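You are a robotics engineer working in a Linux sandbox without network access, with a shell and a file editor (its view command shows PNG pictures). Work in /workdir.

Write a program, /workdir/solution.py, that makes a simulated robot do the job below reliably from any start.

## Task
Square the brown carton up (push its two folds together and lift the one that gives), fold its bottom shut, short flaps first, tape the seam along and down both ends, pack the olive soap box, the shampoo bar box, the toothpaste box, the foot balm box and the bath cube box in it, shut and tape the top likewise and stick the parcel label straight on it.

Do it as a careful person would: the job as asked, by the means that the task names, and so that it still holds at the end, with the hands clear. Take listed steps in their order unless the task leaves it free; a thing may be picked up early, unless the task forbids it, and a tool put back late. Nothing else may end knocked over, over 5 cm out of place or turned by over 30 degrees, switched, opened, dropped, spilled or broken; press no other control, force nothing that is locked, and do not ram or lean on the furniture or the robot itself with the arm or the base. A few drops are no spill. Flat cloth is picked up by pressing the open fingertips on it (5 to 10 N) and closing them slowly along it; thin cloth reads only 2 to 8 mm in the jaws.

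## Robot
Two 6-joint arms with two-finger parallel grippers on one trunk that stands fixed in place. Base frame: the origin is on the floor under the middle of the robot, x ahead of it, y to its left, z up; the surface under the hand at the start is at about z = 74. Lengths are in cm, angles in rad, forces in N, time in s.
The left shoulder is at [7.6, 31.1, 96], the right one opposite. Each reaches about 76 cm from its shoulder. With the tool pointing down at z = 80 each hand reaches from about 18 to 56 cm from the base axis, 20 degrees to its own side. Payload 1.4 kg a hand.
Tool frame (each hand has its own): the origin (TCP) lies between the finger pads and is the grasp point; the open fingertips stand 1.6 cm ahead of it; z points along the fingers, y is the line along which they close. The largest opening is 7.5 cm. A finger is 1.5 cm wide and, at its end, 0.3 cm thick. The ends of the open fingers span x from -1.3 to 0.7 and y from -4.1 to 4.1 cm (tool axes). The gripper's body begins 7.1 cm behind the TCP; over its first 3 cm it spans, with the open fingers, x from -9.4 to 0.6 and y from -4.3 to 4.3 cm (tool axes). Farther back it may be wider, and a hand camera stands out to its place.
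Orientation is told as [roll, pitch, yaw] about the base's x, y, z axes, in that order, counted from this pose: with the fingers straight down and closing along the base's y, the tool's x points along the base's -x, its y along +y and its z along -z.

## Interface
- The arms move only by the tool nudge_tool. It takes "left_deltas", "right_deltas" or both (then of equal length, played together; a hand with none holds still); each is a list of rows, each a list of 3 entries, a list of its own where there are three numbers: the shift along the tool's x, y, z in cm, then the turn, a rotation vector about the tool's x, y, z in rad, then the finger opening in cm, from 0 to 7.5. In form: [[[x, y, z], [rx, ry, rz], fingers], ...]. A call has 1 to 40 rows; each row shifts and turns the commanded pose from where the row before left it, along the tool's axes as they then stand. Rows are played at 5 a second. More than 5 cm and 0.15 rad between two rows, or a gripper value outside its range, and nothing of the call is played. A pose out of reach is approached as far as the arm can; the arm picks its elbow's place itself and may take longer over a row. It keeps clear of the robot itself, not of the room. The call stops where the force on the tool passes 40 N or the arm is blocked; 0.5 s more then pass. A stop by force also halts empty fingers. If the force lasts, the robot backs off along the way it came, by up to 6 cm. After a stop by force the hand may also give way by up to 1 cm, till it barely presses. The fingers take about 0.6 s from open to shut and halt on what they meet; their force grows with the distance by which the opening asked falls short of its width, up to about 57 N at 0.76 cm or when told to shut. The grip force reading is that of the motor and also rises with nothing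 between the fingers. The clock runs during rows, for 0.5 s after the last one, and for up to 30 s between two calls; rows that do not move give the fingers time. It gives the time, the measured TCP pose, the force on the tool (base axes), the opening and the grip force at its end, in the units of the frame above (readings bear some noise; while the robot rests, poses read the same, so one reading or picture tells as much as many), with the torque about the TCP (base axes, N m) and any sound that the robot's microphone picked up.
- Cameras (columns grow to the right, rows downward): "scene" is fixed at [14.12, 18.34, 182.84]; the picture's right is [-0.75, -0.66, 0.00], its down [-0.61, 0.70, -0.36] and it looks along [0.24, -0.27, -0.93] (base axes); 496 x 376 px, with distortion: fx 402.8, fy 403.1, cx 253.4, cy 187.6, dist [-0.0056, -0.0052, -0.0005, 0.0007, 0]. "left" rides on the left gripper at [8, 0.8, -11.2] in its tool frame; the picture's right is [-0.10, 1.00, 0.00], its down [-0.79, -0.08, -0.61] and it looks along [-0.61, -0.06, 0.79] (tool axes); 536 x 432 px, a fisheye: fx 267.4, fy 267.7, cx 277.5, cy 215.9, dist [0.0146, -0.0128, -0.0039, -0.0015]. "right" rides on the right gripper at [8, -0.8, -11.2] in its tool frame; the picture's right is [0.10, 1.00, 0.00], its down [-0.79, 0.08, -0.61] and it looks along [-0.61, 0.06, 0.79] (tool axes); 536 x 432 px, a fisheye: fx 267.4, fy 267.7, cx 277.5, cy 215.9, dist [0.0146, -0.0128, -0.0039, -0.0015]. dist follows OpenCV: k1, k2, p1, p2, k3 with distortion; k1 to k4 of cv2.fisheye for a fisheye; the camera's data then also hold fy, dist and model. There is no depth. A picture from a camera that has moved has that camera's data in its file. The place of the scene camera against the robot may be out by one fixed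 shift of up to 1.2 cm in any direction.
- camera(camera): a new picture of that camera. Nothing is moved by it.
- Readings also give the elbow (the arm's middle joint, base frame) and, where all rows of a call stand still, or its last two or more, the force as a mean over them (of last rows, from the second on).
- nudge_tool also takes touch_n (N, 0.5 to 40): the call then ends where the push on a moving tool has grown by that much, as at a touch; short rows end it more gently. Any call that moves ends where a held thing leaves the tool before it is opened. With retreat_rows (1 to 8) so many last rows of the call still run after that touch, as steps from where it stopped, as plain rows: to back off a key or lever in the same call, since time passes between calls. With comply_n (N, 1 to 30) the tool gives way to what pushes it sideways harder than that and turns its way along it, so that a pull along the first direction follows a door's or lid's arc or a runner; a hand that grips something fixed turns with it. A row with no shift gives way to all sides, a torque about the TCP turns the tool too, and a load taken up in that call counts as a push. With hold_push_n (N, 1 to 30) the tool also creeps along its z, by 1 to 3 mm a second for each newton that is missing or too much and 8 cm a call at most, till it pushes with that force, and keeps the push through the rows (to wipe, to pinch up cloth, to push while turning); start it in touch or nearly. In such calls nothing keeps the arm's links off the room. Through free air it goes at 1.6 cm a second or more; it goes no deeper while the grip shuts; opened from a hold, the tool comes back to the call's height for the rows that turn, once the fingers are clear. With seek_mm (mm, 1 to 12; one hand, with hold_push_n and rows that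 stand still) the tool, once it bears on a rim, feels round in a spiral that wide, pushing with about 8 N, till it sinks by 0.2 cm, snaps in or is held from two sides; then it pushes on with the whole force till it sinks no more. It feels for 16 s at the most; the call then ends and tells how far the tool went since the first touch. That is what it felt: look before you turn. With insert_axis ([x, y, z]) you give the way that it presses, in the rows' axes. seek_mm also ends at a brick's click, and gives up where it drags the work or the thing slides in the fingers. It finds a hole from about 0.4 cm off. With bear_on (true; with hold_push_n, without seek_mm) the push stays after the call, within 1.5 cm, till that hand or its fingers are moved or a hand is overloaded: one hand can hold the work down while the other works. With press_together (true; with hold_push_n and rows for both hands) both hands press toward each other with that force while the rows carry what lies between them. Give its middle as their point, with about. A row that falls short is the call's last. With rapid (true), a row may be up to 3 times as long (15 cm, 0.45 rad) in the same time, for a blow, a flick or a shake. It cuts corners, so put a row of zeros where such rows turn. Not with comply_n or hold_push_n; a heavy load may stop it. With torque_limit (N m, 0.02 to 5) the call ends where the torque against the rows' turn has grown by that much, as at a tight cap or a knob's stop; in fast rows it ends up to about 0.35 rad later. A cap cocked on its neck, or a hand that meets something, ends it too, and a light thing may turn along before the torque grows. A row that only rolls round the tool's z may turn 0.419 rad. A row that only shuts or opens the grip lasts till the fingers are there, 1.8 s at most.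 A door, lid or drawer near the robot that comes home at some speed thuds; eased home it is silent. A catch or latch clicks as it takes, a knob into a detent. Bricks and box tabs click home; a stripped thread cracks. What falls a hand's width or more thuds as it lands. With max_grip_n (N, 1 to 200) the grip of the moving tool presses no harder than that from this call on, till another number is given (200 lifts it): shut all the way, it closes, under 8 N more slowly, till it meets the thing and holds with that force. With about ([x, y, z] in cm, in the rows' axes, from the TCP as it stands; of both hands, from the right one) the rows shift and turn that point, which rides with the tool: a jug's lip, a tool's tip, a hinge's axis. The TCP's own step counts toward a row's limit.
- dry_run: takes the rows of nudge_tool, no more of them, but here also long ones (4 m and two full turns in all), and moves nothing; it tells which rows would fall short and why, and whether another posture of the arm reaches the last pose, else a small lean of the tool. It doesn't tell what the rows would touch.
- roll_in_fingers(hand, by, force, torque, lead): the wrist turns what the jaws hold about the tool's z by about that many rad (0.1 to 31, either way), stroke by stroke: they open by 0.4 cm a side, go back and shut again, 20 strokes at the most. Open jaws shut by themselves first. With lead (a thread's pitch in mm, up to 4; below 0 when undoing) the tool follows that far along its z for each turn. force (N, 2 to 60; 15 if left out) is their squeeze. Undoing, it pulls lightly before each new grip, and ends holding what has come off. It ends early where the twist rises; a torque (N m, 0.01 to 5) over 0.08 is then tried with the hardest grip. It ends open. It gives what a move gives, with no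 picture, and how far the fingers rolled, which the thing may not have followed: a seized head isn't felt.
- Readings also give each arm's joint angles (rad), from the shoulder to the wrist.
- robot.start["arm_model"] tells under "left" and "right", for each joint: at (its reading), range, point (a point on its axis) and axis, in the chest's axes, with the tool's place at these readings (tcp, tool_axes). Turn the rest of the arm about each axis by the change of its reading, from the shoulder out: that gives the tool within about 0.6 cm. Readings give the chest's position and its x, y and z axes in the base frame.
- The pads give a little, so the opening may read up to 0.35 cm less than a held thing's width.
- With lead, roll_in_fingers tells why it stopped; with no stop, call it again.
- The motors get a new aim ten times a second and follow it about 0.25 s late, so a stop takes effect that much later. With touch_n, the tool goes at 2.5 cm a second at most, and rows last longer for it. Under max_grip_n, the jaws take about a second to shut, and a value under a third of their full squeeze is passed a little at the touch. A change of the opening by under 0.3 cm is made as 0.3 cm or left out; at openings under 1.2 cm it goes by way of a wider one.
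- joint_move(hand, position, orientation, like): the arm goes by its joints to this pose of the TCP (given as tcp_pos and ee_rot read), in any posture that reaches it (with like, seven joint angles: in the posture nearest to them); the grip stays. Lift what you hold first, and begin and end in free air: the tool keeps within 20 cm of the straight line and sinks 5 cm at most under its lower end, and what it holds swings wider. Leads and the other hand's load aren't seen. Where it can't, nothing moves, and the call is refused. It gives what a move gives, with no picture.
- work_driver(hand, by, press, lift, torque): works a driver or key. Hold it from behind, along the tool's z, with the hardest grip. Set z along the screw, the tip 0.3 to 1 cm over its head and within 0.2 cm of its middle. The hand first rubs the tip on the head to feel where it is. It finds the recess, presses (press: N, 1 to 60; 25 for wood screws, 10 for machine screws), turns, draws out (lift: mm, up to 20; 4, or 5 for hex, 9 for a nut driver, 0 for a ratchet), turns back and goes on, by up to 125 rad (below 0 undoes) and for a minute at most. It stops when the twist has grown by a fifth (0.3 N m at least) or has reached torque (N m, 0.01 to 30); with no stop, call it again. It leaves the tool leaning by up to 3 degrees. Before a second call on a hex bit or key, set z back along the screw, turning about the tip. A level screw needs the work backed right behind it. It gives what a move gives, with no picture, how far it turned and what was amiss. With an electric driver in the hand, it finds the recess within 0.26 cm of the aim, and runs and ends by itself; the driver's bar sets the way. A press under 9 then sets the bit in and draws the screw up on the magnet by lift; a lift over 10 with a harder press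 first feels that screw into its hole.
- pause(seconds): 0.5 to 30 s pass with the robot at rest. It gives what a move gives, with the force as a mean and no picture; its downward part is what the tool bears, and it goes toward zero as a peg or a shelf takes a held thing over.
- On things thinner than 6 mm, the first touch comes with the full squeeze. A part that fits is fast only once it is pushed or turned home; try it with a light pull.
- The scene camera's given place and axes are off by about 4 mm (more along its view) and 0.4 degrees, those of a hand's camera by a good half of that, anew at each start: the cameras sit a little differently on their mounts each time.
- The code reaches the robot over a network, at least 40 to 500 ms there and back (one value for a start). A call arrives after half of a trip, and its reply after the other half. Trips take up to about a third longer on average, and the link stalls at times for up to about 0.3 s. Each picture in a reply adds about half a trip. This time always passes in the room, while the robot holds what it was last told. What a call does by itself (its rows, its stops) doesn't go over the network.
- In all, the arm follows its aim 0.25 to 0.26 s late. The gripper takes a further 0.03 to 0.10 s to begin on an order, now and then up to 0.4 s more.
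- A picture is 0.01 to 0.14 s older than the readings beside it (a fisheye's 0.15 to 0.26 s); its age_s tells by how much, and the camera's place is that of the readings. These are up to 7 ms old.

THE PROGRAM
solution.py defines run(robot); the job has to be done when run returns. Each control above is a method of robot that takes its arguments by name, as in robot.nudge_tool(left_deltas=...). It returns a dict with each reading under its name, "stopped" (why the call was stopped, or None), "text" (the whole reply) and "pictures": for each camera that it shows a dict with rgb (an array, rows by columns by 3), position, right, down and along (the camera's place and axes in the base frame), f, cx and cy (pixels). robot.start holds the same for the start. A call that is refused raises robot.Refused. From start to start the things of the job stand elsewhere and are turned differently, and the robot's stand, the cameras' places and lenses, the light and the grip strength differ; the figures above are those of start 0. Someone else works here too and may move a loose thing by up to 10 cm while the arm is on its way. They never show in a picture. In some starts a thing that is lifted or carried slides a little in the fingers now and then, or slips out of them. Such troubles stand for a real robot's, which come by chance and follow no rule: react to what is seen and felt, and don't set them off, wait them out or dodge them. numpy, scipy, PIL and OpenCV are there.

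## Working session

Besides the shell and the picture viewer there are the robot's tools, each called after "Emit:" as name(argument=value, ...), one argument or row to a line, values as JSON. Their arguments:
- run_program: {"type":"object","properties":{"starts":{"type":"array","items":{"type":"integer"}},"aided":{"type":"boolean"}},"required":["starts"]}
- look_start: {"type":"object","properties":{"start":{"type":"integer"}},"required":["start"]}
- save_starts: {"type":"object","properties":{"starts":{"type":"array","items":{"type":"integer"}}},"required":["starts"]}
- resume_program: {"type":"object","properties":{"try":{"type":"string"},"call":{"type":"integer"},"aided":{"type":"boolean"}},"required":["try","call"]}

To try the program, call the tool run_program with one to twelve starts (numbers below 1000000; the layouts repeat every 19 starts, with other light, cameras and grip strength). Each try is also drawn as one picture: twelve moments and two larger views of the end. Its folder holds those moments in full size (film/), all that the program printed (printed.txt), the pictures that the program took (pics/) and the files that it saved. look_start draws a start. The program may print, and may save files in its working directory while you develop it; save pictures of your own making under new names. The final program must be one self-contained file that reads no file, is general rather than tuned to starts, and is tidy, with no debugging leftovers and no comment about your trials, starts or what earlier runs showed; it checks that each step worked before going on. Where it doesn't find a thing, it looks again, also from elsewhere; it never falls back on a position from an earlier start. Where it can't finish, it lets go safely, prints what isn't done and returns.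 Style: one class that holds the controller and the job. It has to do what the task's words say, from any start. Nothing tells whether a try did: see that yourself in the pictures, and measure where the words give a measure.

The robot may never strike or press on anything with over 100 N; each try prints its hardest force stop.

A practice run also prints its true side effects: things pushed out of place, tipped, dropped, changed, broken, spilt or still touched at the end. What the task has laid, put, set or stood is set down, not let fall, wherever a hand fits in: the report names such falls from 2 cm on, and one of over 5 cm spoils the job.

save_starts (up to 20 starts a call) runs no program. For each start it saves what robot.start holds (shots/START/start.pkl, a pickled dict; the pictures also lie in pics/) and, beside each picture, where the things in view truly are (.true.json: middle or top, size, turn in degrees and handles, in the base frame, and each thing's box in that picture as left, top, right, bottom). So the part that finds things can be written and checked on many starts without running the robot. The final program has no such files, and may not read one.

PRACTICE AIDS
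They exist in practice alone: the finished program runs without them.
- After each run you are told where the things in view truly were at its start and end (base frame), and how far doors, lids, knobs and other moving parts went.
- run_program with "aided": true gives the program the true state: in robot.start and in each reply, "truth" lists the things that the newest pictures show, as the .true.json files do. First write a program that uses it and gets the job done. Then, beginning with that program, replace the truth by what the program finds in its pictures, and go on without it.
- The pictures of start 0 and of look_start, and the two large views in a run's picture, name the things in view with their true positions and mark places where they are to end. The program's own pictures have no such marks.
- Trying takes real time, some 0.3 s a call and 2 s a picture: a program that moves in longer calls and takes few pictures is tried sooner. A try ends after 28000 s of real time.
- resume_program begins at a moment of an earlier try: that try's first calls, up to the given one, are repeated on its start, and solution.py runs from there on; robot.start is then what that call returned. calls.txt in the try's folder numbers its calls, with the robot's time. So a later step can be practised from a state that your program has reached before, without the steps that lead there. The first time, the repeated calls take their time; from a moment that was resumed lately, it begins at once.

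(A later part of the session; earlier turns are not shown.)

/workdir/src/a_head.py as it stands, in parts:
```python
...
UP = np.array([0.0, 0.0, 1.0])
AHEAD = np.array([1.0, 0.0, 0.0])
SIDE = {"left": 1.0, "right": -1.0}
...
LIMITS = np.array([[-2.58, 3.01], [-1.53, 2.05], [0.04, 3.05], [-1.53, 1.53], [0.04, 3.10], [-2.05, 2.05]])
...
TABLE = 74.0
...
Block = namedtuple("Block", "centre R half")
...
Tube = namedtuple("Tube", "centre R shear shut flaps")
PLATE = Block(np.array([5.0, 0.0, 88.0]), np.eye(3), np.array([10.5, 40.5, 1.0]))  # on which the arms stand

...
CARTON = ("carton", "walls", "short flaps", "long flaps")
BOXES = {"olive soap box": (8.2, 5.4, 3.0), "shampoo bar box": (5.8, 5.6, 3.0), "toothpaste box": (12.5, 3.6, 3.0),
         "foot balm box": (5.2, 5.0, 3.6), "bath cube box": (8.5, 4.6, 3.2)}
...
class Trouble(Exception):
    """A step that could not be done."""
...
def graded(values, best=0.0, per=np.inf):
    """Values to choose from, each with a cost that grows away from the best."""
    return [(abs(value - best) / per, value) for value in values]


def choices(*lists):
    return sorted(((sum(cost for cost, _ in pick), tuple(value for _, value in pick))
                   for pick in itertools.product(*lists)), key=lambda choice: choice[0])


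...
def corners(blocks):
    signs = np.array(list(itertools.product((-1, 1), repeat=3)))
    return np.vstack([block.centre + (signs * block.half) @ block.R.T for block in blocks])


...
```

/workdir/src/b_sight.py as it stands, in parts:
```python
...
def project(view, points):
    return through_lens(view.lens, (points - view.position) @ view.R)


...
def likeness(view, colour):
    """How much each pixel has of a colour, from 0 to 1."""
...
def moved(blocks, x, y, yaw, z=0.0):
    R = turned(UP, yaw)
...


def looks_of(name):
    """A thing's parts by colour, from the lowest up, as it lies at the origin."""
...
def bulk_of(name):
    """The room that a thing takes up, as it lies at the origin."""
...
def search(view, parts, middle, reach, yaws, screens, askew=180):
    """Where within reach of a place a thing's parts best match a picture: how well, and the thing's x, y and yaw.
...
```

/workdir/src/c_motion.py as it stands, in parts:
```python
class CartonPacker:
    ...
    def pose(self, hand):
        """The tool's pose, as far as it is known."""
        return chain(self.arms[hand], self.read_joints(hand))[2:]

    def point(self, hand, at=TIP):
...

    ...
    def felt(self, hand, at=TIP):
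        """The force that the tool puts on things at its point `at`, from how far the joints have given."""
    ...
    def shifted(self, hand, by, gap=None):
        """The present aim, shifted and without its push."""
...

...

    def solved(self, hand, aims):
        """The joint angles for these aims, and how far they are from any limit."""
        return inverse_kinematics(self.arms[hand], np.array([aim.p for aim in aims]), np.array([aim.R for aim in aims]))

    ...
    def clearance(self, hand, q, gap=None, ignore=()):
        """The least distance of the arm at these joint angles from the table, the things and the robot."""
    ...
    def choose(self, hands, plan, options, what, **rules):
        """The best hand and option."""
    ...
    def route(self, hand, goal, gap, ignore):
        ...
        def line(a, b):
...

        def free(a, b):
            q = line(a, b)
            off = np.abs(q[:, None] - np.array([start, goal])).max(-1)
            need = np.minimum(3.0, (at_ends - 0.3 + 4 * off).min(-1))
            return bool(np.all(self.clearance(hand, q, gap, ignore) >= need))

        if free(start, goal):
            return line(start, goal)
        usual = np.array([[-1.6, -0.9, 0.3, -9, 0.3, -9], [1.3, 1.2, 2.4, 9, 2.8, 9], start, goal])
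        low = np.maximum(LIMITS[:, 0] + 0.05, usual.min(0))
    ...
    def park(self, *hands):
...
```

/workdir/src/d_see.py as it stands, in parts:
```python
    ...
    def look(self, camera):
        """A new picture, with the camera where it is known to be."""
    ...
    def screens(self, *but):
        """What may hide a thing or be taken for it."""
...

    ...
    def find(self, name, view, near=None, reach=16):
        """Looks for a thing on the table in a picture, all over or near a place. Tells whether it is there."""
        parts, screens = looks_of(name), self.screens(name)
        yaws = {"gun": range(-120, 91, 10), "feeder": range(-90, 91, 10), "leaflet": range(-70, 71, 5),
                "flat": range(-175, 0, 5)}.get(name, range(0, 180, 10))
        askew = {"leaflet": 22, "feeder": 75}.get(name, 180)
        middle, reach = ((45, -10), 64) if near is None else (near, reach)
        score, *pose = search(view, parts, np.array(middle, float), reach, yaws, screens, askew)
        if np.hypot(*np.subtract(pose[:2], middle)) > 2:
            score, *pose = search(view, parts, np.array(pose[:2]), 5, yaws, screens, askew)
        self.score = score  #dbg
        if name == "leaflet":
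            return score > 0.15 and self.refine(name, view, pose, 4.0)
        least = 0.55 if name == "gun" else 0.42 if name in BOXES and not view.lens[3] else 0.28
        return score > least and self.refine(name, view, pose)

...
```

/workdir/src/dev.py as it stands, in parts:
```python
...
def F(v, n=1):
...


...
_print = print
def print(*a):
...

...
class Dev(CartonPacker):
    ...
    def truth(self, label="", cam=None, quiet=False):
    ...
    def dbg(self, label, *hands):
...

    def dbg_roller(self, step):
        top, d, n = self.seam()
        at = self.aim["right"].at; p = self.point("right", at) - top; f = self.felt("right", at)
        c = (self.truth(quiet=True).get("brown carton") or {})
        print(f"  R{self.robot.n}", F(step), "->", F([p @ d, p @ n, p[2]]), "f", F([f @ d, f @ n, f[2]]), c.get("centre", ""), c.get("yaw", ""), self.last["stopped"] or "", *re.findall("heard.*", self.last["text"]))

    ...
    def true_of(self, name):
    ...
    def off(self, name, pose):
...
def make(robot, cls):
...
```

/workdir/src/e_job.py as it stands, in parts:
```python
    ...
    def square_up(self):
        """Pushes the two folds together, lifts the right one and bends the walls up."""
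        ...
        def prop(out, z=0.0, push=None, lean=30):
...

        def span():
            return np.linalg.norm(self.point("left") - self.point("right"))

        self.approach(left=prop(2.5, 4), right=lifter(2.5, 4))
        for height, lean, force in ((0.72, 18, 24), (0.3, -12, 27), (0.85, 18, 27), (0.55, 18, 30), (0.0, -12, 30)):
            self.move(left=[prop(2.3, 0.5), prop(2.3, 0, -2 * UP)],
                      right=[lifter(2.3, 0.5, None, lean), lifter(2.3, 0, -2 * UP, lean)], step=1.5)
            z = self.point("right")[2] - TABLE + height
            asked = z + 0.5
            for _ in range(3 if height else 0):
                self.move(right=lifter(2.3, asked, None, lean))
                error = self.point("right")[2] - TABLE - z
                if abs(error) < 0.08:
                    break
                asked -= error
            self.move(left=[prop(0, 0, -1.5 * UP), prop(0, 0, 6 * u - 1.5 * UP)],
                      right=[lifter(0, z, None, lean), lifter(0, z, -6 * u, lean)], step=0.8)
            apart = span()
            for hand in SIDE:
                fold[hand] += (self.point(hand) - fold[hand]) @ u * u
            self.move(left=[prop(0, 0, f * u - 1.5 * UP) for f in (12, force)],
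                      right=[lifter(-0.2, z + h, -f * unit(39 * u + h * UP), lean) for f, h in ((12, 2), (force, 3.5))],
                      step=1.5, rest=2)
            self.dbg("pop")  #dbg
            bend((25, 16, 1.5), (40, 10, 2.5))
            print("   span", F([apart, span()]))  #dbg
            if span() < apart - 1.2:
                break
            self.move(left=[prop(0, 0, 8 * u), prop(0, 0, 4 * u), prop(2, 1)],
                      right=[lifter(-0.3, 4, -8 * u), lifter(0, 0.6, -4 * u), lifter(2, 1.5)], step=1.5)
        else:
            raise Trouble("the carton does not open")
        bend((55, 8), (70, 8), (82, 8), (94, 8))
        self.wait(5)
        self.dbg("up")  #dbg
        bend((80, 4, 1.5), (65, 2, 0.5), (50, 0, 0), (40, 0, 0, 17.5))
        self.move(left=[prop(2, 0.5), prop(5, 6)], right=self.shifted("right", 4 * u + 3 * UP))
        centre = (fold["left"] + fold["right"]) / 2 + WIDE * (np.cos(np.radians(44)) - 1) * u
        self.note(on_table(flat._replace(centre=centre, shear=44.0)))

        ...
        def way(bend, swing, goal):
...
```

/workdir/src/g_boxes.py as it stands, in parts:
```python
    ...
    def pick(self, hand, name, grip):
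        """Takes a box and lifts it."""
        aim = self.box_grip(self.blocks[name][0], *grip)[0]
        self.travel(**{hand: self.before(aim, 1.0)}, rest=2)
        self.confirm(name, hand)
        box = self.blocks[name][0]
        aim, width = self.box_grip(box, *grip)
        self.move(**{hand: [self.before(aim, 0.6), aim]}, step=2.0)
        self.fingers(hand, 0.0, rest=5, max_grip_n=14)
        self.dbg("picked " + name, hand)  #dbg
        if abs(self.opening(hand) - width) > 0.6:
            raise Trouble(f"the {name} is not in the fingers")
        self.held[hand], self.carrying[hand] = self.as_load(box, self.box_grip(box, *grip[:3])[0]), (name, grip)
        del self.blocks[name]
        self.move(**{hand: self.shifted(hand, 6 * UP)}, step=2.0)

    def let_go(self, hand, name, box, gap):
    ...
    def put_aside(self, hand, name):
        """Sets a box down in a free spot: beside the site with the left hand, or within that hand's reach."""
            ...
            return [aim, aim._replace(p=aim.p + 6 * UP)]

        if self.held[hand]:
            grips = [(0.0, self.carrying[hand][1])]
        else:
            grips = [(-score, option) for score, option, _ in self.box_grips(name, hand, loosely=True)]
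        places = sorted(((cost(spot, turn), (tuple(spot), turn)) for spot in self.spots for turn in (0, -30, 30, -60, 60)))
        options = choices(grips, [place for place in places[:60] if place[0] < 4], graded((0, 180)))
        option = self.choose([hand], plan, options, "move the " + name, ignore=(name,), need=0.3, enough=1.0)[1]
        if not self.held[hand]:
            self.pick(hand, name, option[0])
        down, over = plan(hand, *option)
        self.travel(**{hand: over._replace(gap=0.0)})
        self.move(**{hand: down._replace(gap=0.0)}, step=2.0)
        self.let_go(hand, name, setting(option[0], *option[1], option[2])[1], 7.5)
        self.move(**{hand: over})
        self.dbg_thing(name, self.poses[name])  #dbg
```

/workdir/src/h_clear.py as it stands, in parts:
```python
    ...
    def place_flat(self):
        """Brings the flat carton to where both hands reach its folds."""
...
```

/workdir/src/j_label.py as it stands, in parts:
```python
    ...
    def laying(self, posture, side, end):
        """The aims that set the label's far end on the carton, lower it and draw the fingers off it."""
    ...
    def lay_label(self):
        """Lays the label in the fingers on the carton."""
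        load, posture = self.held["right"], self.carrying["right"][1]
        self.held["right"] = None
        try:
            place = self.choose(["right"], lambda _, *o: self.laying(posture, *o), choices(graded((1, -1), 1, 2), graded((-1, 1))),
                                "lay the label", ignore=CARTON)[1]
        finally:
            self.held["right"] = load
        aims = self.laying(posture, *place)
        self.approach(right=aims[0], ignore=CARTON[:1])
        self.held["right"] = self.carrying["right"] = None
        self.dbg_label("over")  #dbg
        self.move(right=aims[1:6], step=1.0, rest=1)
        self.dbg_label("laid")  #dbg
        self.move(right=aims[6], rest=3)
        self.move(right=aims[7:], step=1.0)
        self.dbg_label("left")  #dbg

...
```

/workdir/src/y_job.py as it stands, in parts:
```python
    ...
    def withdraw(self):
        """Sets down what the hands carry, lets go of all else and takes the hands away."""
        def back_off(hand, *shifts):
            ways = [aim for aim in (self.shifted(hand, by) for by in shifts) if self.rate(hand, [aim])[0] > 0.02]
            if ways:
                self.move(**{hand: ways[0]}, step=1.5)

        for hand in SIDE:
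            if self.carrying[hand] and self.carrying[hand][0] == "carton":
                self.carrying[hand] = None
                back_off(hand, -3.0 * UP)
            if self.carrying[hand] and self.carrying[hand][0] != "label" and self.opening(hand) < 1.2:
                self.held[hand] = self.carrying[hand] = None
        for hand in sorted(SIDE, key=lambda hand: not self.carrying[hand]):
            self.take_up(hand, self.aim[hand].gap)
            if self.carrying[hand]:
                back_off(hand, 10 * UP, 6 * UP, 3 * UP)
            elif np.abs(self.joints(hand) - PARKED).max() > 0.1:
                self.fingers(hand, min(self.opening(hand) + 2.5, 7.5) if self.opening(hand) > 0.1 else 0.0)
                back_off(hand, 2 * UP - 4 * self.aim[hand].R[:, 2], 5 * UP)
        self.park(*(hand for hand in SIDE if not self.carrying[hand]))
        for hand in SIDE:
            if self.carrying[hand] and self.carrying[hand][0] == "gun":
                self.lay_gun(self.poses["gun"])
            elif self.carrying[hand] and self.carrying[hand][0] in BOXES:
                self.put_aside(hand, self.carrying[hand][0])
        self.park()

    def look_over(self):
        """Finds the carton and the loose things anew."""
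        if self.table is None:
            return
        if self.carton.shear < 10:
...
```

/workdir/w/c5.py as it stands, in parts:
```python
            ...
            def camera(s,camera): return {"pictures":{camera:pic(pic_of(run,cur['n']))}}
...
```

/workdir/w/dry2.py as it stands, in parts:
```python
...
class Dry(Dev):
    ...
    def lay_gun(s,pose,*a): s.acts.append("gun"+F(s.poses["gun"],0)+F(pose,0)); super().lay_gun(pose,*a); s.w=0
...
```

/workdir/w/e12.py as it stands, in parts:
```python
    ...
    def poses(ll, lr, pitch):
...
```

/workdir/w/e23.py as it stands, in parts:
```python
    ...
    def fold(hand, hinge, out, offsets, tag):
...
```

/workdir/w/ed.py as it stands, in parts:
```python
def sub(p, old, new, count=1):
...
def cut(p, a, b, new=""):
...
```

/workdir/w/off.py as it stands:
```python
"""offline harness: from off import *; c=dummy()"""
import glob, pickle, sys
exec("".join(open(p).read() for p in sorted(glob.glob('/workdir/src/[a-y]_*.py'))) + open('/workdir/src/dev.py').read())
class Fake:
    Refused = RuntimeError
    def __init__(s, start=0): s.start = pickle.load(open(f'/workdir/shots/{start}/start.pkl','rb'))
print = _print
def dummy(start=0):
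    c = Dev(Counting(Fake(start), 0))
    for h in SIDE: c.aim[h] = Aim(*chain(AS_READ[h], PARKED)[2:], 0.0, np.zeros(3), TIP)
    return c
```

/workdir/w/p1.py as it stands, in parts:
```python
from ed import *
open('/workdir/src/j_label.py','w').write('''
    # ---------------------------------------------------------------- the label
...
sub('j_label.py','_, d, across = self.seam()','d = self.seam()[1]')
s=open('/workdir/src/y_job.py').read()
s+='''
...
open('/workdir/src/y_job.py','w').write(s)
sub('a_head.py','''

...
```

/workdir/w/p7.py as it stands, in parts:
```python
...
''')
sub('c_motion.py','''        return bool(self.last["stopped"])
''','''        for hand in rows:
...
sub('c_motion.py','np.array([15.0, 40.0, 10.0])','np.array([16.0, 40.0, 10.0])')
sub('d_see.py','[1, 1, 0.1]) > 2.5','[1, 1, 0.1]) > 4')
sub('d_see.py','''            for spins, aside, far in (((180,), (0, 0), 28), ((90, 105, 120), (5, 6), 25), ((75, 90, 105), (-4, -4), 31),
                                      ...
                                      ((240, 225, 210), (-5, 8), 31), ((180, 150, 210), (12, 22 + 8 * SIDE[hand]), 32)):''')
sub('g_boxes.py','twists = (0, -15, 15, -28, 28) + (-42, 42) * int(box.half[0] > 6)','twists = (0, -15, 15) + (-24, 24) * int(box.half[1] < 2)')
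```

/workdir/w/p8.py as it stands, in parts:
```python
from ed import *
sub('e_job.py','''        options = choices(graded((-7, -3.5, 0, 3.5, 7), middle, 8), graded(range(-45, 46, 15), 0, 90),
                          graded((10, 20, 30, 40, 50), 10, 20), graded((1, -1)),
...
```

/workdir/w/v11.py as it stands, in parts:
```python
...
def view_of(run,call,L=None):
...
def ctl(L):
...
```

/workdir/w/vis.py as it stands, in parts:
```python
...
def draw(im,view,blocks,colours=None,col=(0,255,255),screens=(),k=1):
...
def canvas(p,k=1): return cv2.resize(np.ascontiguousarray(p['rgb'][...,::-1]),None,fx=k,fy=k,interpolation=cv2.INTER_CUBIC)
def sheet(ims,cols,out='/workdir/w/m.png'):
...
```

View /workdir/w/m.png

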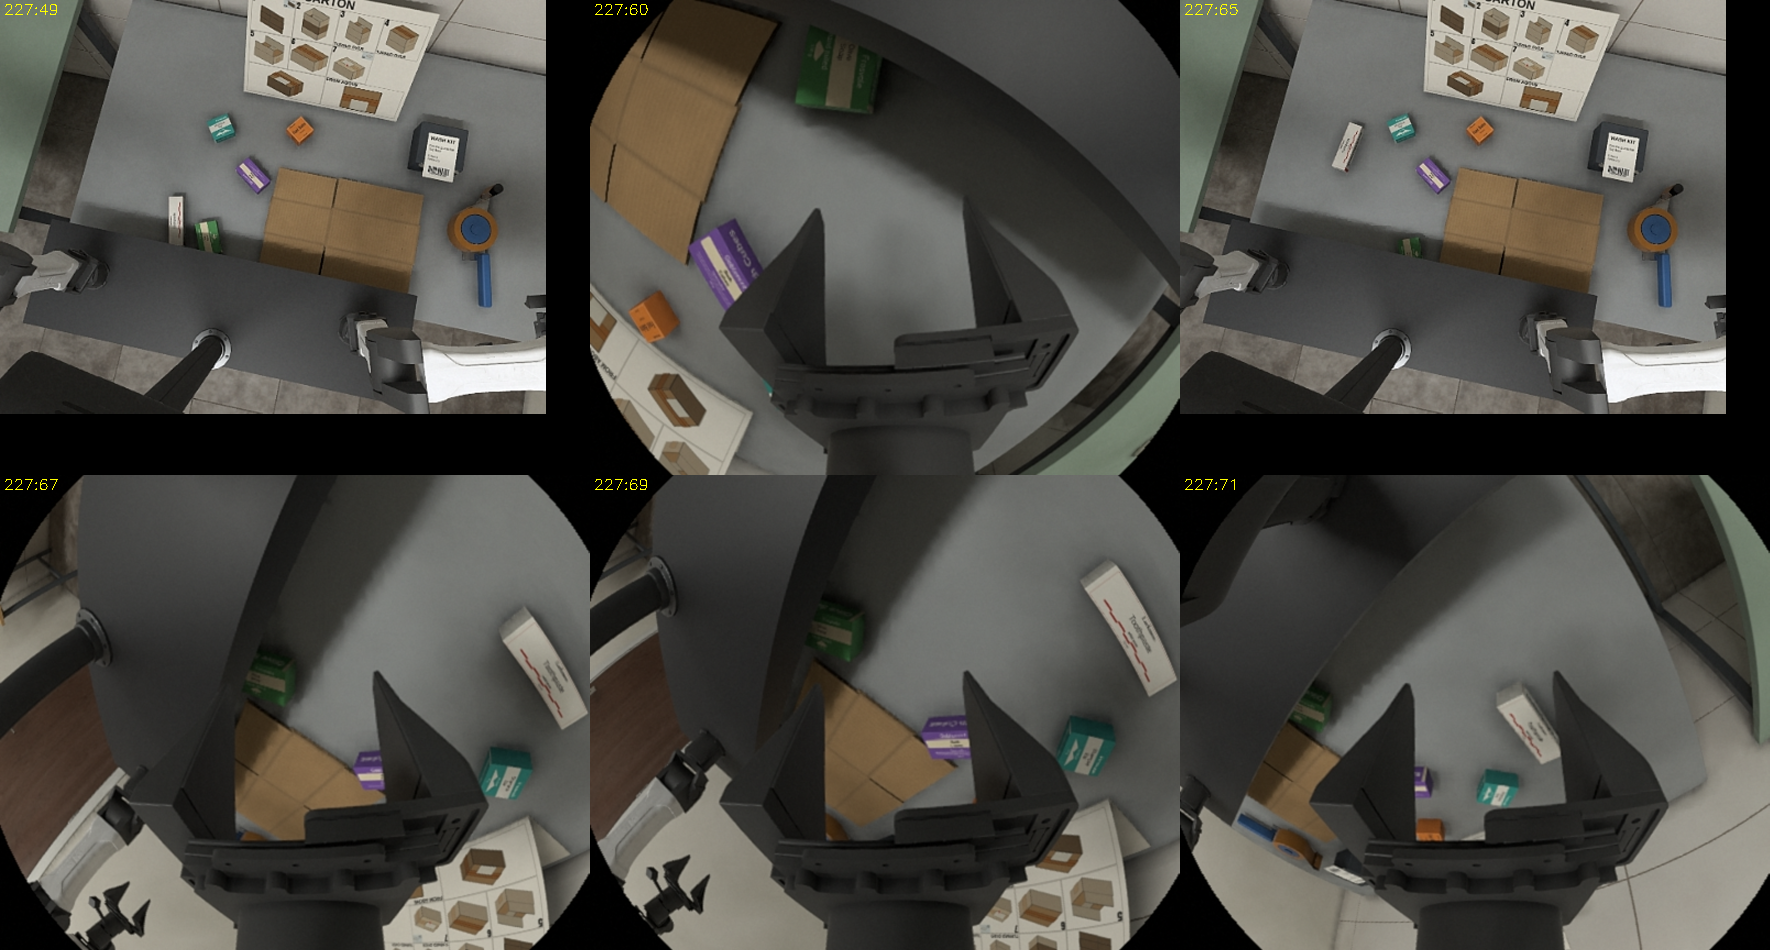

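```bash
cd /workdir/w; cat > /tmp/t.py <<'EOF'
from v11 import *
import off
ims=[]
for call in (60,67,69,71):
    p,v,L=view_of("077_start227",call); c=ctl(L); name="olive soap box"
    im=canvas(p); t=c.true_of(name); t[:2]+=(-0.9,0.6)
    draw(im,v,moved(bulk_of(name),*t),screens=c.screens(name))
    x,y=np.int32(project(v,np.array([*t[:2],76])))
    sh=cv2.cvtColor(np.uint8(255*likeness(v,name)),cv2.COLOR_GRAY2BGR)
    for i in (np.uint8(np.clip(im*2.0,0,255)),sh): ims.append(cv2.resize(np.pad(i,((80,80),(80,80),(0,0)))[y:y+160,x:x+160],None,fx=2,fy=2))
    off._print(call,[F(search(v,looks_of(name),np.array([19.,8]),12,[yaw],c.screens(name)),2) for yaw in (20,60,90,110)], F(v.position))
sheet(ims,4)
EOF
PYTHONPATH=.:$PYTHONPATH python3 /tmp/t.py
```

```text
60 ['(0.31 17.67 2.67 20.00)', '(0.29 17.00 2.33 60.00)', '(0.33 17.33 3.00 90.00)', '(0.31 16.67 3.00 110.00)'] (19.4 9.5 97.6)
67 ['(0.38 17.00 3.00 20.00)', '(0.35 16.67 2.67 60.00)', '(0.41 17.00 3.33 90.00)', '(0.38 16.67 3.33 110.00)'] (23.2 28.6 102.0)
69 ['(0.41 16.33 2.67 20.00)', '(0.35 16.33 2.33 60.00)', '(0.43 16.67 3.00 90.00)', '(0.39 16.67 3.33 110.00)'] (26.6 25.3 101.9)
71 ['(0.43 15.67 3.00 20.00)', '(0.34 16.67 2.67 60.00)', '(0.35 17.00 4.33 90.00)', '(0.40 16.33 4.67 110.00)'] (16.5 37.1 104.9)
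```

View /workdir/w/m.png

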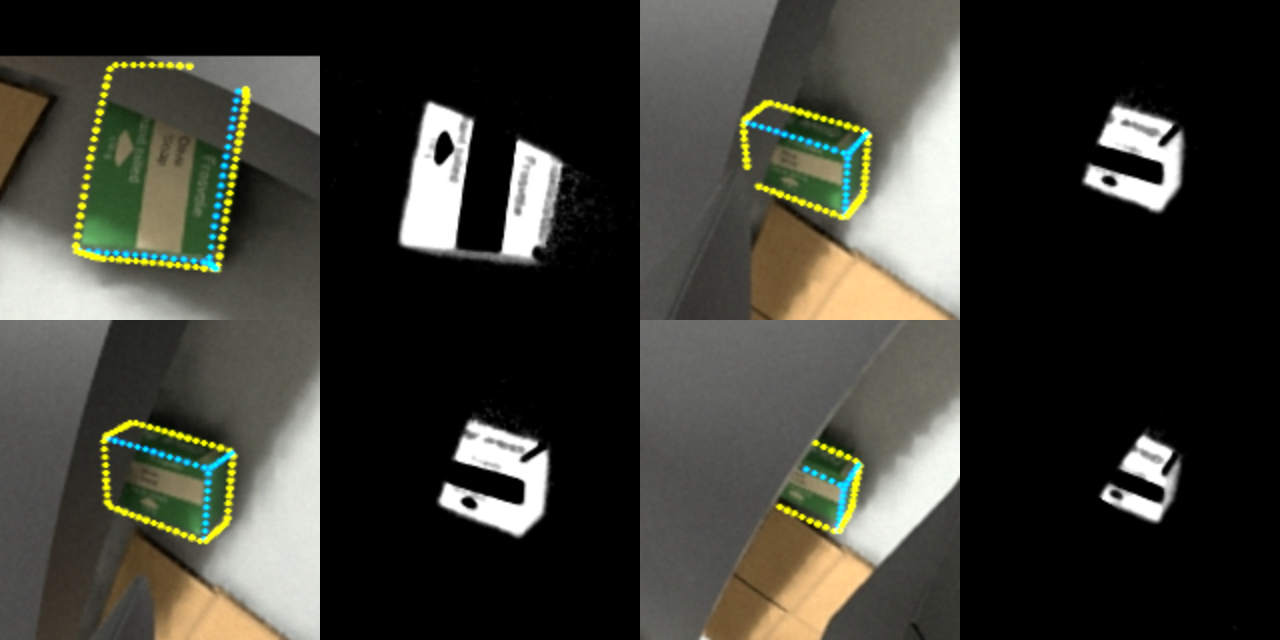

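```bash
cd /workdir; for s in 217 223 215; do echo "=== $s"; sed -n '/== room/,/== open/p' runs/077_start$s/log.txt | grep -v "still\|choose\|pair\|find.*[a-eg-z][a-z ]* 0\.\|  l: e=\|find.*fo" | cut -c1-170 | head -24; done
```

```text
=== 217
== room call 104 t=255
   cpu 33
  T113 pop wall=2  ([37.4, -12.3, 76.0], -105.0, 5) 
   span (33.9 24.1)
  T116 up wall=2  ([37.2, -12.2, 74.2], -105.0, 0) 
   SEE[120] (35.0 -19.7 76.9) yaw -105 sh 7 fl (-12 -1 6 9) agree 0.98 sup 0.98 (0.77 0.84 1.20 1.18) | err (-0.2 0.2) yaw -0.3 sh -0.0  [37.2, -12.2, 74.2] | exp (6.3 13
  T124 pressed wall=2  ([37.2, -12.2, 74.2], -105.0, 0) 
  T125 slid wall=2  ([43.7, -0.7, 74.2], -111.0, 0) 
  T136 pop wall=15  ([43.9, -0.5, 74.2], -110.0, 0) 
   span (38.8 36.6)
  T139 up wall=97  ([43.9, -0.6, 74.3], -110.0, 1) 
!! TROUBLE open 140 the left arm does not reach far enough | None | move < square_up < open_carton < attempt
Trouble: the left arm does not reach far enough.
   ** MOVED[154] bath cube box [49.3, 26.1, 75.6] 54.0 -> [55.0, 25.6, 75.6] 53.0 hand 13
   ** MOVED[155] bath cube box [55.0, 25.6, 75.6] 53.0 -> [57.8, 25.3, 75.6] 52.0 hand 99
  T161 pop wall=18  ([38.5, -9.4, 77.7], -109.0, 18) 
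   span (33.0 22.3)
  T164 up wall=18  ([38.7, -8.8, 74.2], -109.0, 0) 
   SEE[168] (36.2 -15.7 79.0) yaw -110 sh 21 fl (-15 3 5 5) agree 0.98 sup 0.98 (0.87 0.79 1.19 1.18) | err (-0.0 0.2) yaw -0.8 sh 0.0  [38.7, -8.8, 74.2] | exp (5.5 11.7
  T172 pressed wall=2  ([38.8, -8.4, 74.2], -110.0, 0) 
  T173 slid wall=2  ([41.9, -3.8, 74.2], -112.0, 0) 
  T184 pop wall=18  ([42.0, -3.7, 74.2], -112.0, 0) 
   span (38.7 36.1)
  T187 up wall=99 ftf=1 ltf=2 ([40.5, -5.9, 75.8], -112.0, 6) 
=== 223
== room call 117 t=238
   cpu 34
  T126 pop wall=15   ('in', [38.6, -4.8, 82.3], -113.0)
   span (38.8 36.7)
  T129 up wall=96   ('in', [38.5, -5.0, 82.5], -113.0)
!! TROUBLE open 130 the left arm does not reach far enough | None | move < square_up < open_carton < attempt
Trouble: the left arm does not reach far enough.
  T155 pop wall=118 ltf=5  ('in', [32.7, -12.8, 83.7], -113.0)
   span (37.3 27.2)
  T158 up wall=97 ltf=1  ('in', [36.7, -3.6, 84.6], -116.0)
   SEE[162] (38.7 -11.4 81.2) yaw -113 sh 53 fl (-1 6 1 -3) agree 0.98 sup 0.93 (1.21 1.19) | err (-0.1 0.4) yaw -0.3 sh 0.0  [40.7, -7.4, 74.2] | exp (1.4 1.5) 2 -9
  T168 gripped wall=51 bbf=-5 ([41.5, -7.8, 79.2], -113.0, 24) 
  T169 turned wall=63 bbf=-2 ([31.5, -3.1, 89.8], -79.0, 95) 
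  T170 down wall=63 bbf=-2 ([32.2, -3.4, 87.2], -80.0, 90) 
   SEE[174] (40.0 -5.3 87.1) yaw -79 sh 63 fl (0 -3 0 4) agree 0.92 sup 0.81 (1.12 0.67) | err (-0.0 0.5) yaw 0.5 sh -0.0  [32.2, -3.4, 87.1] | exp (1.0 1.3) 1 -9
  T178 gripped wall=62 bbf=-1 lbf=1 rbf=1 ([32.1, -3.8, 87.2], -79.0, 90) 
  T179 led wall=133 bbf=-1 lbf=1 rbf=2 ([33.5, -8.6, 87.3], -104.0, 90) 
  T181 led wall=89 bbf=-1 lbf=1 ([32.8, -4.6, 87.2], -90.0, 90) 
   SEE[185] (41.0 -4.1 87.1) yaw -89 sh 89 fl (-1 -3 5 3) agree 0.93 sup 0.74 (1.11 1.10) | err (-0.0 0.6) yaw -0.4 sh 0.0  [32.8, -4.6, 87.1] | exp (0.0 0.1) -1 1
== open call 185 t=395
=== 215
== room call 126 t=286
   cpu 35
  T134 pop wall=2   ('in', [38.6, -16.6, 84.7], -94.0)
   span (34.4 24.6)
  T137 up wall=2   ('in', [38.6, -15.6, 82.3], -94.0)
   SEE[141] (42.4 -23.3 75.6) yaw -94 sh 4 fl (0 0 7 5) agree 0.98 sup 1.00 (0.88 0.93 1.20 1.18) | err (0.0 0.0) yaw 0.0 sh -0.0   | exp (2.7 13.7) -7 40
  T145 pressed wall=2   ('in', [38.6, -15.6, 82.3], -94.0)
  T146 slid wall=2   ('in', [42.1, -3.9, 82.3], -102.0)
  T152 pressed wall=2   ('in', [42.1, -3.9, 82.3], -102.0)
  T153 slid wall=2   ('in', [42.0, -3.3, 82.3], -102.0)
  T164 pop wall=15   ('in', [42.0, -3.4, 82.3], -102.0)
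   span (38.7 36.6)
  T167 up wall=95   ('in', [42.0, -3.6, 82.5], -102.0)
   SEE[171] (45.0 -10.0 80.5) yaw -102 sh 41 fl (1 1 -0 -6) agree 0.98 sup 0.97 (1.22 0.76) | err (0.0 0.0) yaw 0.3 sh -0.0   | exp (0.2 0.6) 0 3
  T177 gripped wall=40 bbf=-5 ltf=-1  ('in', [46.6, -4.4, 88.5], -102.0)
  T178 turned wall=54 bbf=-2 ltf=-1  ('in', [41.0, -0.7, 93.9], -78.0)
  T179 down wall=54 bbf=-2 ltf=-1  ('in', [40.9, -1.0, 91.7], -79.0)
   SEE[183] (40.4 -5.4 87.1) yaw -78 sh 53 fl (0 -3 0 2) agree 0.96 sup 0.85 (1.17 0.66) | err (0.1 0.7) yaw -0.0 sh 0.0  [32.9, -2.7, 87.1] | exp (0.6 1.4) 0 -11
  T187 gripped wall=53 bbf=-1 ftf=1 ltf=-1 ([32.9, -2.8, 87.2], -79.0, 90) 
  T188 led wall=135 bbf=-1 ftf=1 ltf=-1 rbf=1 ([33.7, -8.9, 87.2], -106.0, 90) 
  T190 led wall=92 bbf=-1 ltf=-1 ([32.9, -4.8, 87.2], -92.0, 90) 
   SEE[194] (41.0 -4.2 87.1) yaw -91 sh 90 fl (-0 -3 -0 3) agree 0.93 sup 0.78 (1.13 1.11) | err (0.0 0.7) yaw 0.8 sh 0.0  [32.8, -4.7, 87.1] | exp (-0.0 0.2) 1 -0
== open call 194 t=463
```

```bash
cd /workdir; sed -n '/== open/,/== fold1/p' runs/077_start217/log.txt | grep -v "still\|choose\|find\[" | cut -c1-190 | sed -n 8,42p
```

```text
  T225 gripped wall=90 btf=1 fbf=-4 ftf=1 lbf=96 rbf=95 ([32.7, -5.0, 87.2], -90.0, 90) 
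       l: e=(-0.1 -0.6 -0.4) f=(-0.4 1.9 1.4) g=0.3 r: e=(-0.3 -0.0 0.1) f=(0.4 -0.2 -0.7) g=0.26 
  T226 led wall=90 bbf=-2 fbf=-4 ftf=-1 lbf=96 rbf=95 ([35.2, -14.4, 87.2], -32.0, 89) 
       l: e=(0.0 -0.4 -0.0) f=(-0.6 1.1 1.0) g=0.26 r: e=(-0.5 -0.2 0.1) f=(0.5 0.1 -0.8) g=0.26 
   SEE[230] (39.8 -6.9 87.1) yaw -32 sh 90 fl (101 -2 88 -1) agree 0.97 sup 0.80 (1.17 0.89) | err (0.4 0.4) yaw -0.6 sh 0.0  [35.2, -14.3, 87.1] | exp (0.7 -0.1) 1 -0
   pair fold the long flaps -1.51 {'left': (0, (340, 50, 60)), 'right': (0, (100, 70, 0))} ['(0.28 2.07)', '(0.39 2.11)']
      slip ['(1.02)', '(0.08)']
      flap 233 (1.9 6.5 -2.3 -0.9) (-2.4 6.6 -0.9 -1.0) bbf=1 lbf=96 rbf=95 [35.1, -14.4, 87.1]
      flap 234 (6.3 5.9 0.3 -0.7) (6.1 6.2 2.1 -1.5) fbf=8 bbf=6 lbf=96 rbf=95 [35.1, -14.3, 87.1]
      flap 235 (9.3 6.1 2.1 -1.0) (13.7 5.6 5.7 -1.0) fbf=12 bbf=12 lbf=96 rbf=95 [35.0, -13.9, 87.1]
      flap 236 (11.8 5.9 3.2 -1.5) (18.3 5.7 8.0 -0.7) fbf=17 bbf=14 lbf=96 rbf=95 [35.0, -13.8, 87.1]
      flap 237 (14.1 5.6 4.1 -1.6) (22.7 6.0 7.4 -0.5) fbf=21 bbf=16 lbf=96 rbf=95 [35.0, -13.8, 87.1]
      flap 238 (19.3 5.6 4.8 -1.0) (24.7 6.2 7.1 -0.8) fbf=23 bbf=22 lbf=96 rbf=95 [35.0, -13.8, 87.1]
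      flap 239 (27.2 5.7 4.9 -0.9) (29.9 6.1 7.3 -1.0) fbf=29 bbf=28 lbf=96 rbf=95 [35.0, -13.9, 87.1]
      flap 240 (35.1 5.7 5.1 -0.5) (37.7 6.0 7.7 -1.3) bbf=35 fbf=38 lbf=96 rbf=95 [34.9, -14.0, 87.1]
      flap 241 (42.9 5.9 5.4 -1.1) (46.7 5.8 7.3 -1.2) bbf=42 fbf=48 lbf=96 rbf=95 [34.8, -14.1, 87.1]
      flap 242 (52.6 5.9 4.8 -1.5) (54.8 5.8 6.6 -1.6) bbf=51 fbf=56 lbf=96 rbf=95 [34.8, -14.1, 87.1]
      flap 243 (61.4 5.8 4.4 -2.4) (63.7 5.8 6.5 -1.7) bbf=60 fbf=65 lbf=96 rbf=95 [34.8, -14.1, 87.1]
      flap 244 (68.1 5.7 4.0 -3.0) (72.7 5.7 5.9 -2.3) bbf=67 fbf=74 lbf=96 rbf=95 [34.8, -14.1, 87.1]
      flap 245 (73.5 5.5 3.4 -2.8) (78.9 5.6 6.0 -2.3) bbf=73 fbf=80 lbf=96 rbf=95 [34.8, -14.2, 87.1]
      flap 246 (76.4 5.4 3.3 -2.6) (86.2 5.4 5.5 -2.1) bbf=75 fbf=88 lbf=96 rbf=95 [34.7, -14.3, 87.1]
   ## STOP[247] stopped in row 7 (left hand): the arm was blocked (hand on something outside); the commanded pose is now the measured one in fold_down<shut_long_flaps<fold_shut
  T247 pushed wall=88 bbf=76 fbf=84 ftf=2 lbf=96 rbf=95 ([34.9, -14.0, 87.1], -33.0, 90) 
       l: e=(0.0 -0.0 -0.0) f=(-0.0 0.0 0.0) g=0.0 r: e=(-0.0 0.0 0.0) f=(-0.0 0.0 -0.0) g=0.0 stopped in row 7 (left hand): the arm was blocked (hand on something outside); the commanded po
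!! TROUBLE fold1 248 a long flap does not go down | None | fold_down < shut_long_flaps < fold_shut < attempt
Trouble: a long flap does not go down.
   SEE[254] (40.0 -6.8 87.1) yaw -33 sh 90 fl (95 47 87 48) agree 0.97 sup 0.82 (1.14 0.90 1.05 1.08 1.13 1.15 1.13) | err (0.6 0.4) yaw -0.4 sh 0.0  [34.9, -14.1, 87.1] | exp (-0.2 -0.1) 2 
      slip ['(0.01)']
      flap 256 (-1.6 6.8 -0.4 -0.6) fbf=48 rbf=95 bbf=46 lbf=96 [34.9, -14.1, 87.1]
      flap 257 (8.1 6.4 0.9 -0.6) fbf=48 rbf=95 bbf=46 lbf=96 [34.9, -14.1, 87.1]
      flap 258 (17.7 6.3 1.6 -0.4) fbf=48 rbf=95 bbf=46 lbf=96 [34.9, -14.1, 87.1]
      flap 259 (28.5 6.4 0.8 -0.8) fbf=48 rbf=95 bbf=46 lbf=96 [34.9, -14.1, 87.1]
      flap 260 (38.7 6.0 2.1 0.0) fbf=48 rbf=95 bbf=46 lbf=96 [34.9, -14.1, 87.1]
      flap 261 (48.3 6.2 2.9 0.2) fbf=49 rbf=95 bbf=46 lbf=96 [35.1, -13.9, 87.1]
      flap 262 (57.2 6.2 3.6 -0.2) fbf=58 rbf=95 bbf=46 lbf=96 [35.1, -13.9, 87.1]
```

```bash
cd /workdir/w; cat > /tmp/p.py <<'EOF'
from ed import *
sub("a_head.py", "PLATE = Block(np.array([5.0, 0.0, 88.0]), np.eye(3), np.array([10.5, 40.5, 1.0]))", "PLATE = Block(np.array([5.0, 0.0, 83.5]), np.eye(3), np.array([10.5, 40.5, 5.5]))")
sub("d_see.py", """        self.score = score  #dbg
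""", """        if name in self.poses:
            unturned = search(view, parts, np.array(pose[:2]), 5, [self.poses[name][2]], screens, askew)
            score, *pose = unturned if unturned[0] > score - 0.04 else (score, *pose)
        self.score = score  #dbg
""")
sub("c_motion.py", """        def free(a, b):
            q = line(a, b)
            off = np.abs(q[:, None] - np.array([start, goal])).max(-1)
            need = np.minimum(3.0, (at_ends - 0.3 + 4 * off).min(-1))
            return bool(np.all(self.clearance(hand, q, gap, ignore) >= need))

        if free(start, goal):
            return line(start, goal)
""", """        def spare(q):
            off = np.abs(q[:, None] - np.array([start, goal])).max(-1)
            return self.clearance(hand, q, gap, ignore) - np.minimum(3.0, (at_ends - 0.3 + 4 * off).min(-1))

        def free(a, b):
            return spare(line(a, b)).min() >= 0

        straight = line(start, goal)
        arch = np.abs(np.sin(np.linspace(0, np.pi, len(straight))))[:, None] ** 0.6 * [0, -1, 0, 0, 0, 0]
        ways = [way for way in (straight + rise * min(len(straight) / 15, 1) * arch for rise in (0, 0.14, 0.3))
                if spare(way).min() >= 0 and way[:, 1].min() > LIMITS[1, 0]]
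        if ways:
            return max(ways, key=lambda way: np.minimum(spare(way), 4.0).mean())
""")
sub("c_motion.py", """    def solved(self, hand, aims):""", """    @contextlib.contextmanager
    def unloaded(self, hand):
        \"\"\"For planning how to set down what a hand holds.\"\"\"
        load, self.held[hand] = self.held[hand], None
        try:
            yield
        finally:
            self.held[hand] = load

    def solved(self, hand, aims):""")
cut("j_label.py", """        load, posture = self.held["right"], self.carrying["right"][1]
""", """        aims = self.laying(posture, *place)""", """        posture, options = self.carrying["right"][1], choices(graded((1, -1), 1, 2), graded((-1, 1)))
        with self.unloaded("right"):
            place = self.choose(["right"], lambda _, *o: self.laying(posture, *o), options, "lay the label", ignore=CARTON)[1]
""")
sub("g_boxes.py", """        option = self.choose([hand], plan, options, "move the " + name, ignore=(name,), need=0.3, enough=1.0)[1]
""", """        with self.unloaded(hand):
            option = self.choose([hand], plan, options, "move the " + name, ignore=(name,), need=0.3, enough=1.0)[1]
""")
sub("g_boxes.py", """        self.move(**{hand: self.shifted(hand, 6 * UP)}, step=2.0)
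""", """        out = max(17.5 - corners([box])[:, 0].min(), 0) * AHEAD
        self.move(**{hand: [self.shifted(hand, out + z * UP) for z in (0.7, 6)]}, step=2.0)
""")
sub("y_job.py", """        self.park(*(hand for hand in SIDE if not self.carrying[hand]))
        for hand in SIDE:
            if self.carrying[hand] and self.carrying[hand][0] == "gun":
                self.lay_gun(self.poses["gun"])
            elif self.carrying[hand] and self.carrying[hand][0] in BOXES:
                self.put_aside(hand, self.carrying[hand][0])
        self.park()
""", """        self.park(*(hand for hand in SIDE if not self.carrying[hand]))
        for hand in SIDE:
            if self.carrying[hand] and self.carrying[hand][0] == "gun":
                self.lay_gun(self.poses["gun"])
            elif self.carrying[hand] and self.carrying[hand][0] in BOXES:
                self.park(hand)
                view = self.look("scene")
                for name in set(BOXES) - {*self.packed, self.carrying[hand][0]}:
                    self.find(name, view)
                self.put_aside(hand, self.carrying[hand][0])
        self.park()
""")
sub("e_job.py", """self.move(left=[prop(2, 0.5), prop(5, 6)], right""", """self.move(left=[prop(2, 0.5), prop(2.5, 4)], right""")
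sub("e_job.py", """            z = self.point("right")[2] - TABLE + height
""", """            self.dbg_tips("floor", fold, u)  #dbg
            z = self.point("right")[2] - TABLE + height
""")
sub("e_job.py", """            apart = span()
""", """            apart = span()
            self.dbg_tips("met", fold, u)  #dbg
""")
sub("e_job.py", """            self.dbg("pop")  #dbg
""", """            self.dbg_tips("pop", fold, u)  #dbg
""")
sub("dev.py", "    def dbg_roller(self, step):", """    def dbg_tips(self, what, fold, u):
        self.truth(what)
        print("      ", *[f"{h[0]}: {F([(self.point(h) - fold[h]) @ u, self.point(h)[2] - TABLE], 2)} f={F([self.felt(h) @ u, self.felt(h)[2]])}" for h in SIDE])

    def dbg_roller(self, step):""")
EOF
PYTHONPATH=.:$PYTHONPATH python3 /tmp/p.py; cat > e44.py <<'EOF'

def run(robot):
    c, _ = make(robot, Dev)
    c.stage = "x"
    c.robot.camera(camera="scene")
    c.truth("start")
    old = c.move
    def move(**k):
        r = old(**k)
        c.truth("  mv")
        print("         ", *[F(c.point(h), 2) for h in SIDE])
        if c.robot.n > N0 + 16: raise Trouble("enough")
        return r
    N0 = c.robot.n
    c.place_flat()
    c.move = move
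    try:
        c.square_up()
    except Trouble: pass
EOF
cd ..; python3 build.py w/e44.py runs/077_start217/state_room.pkl
```

```text
resume at call (104, 'room')
```

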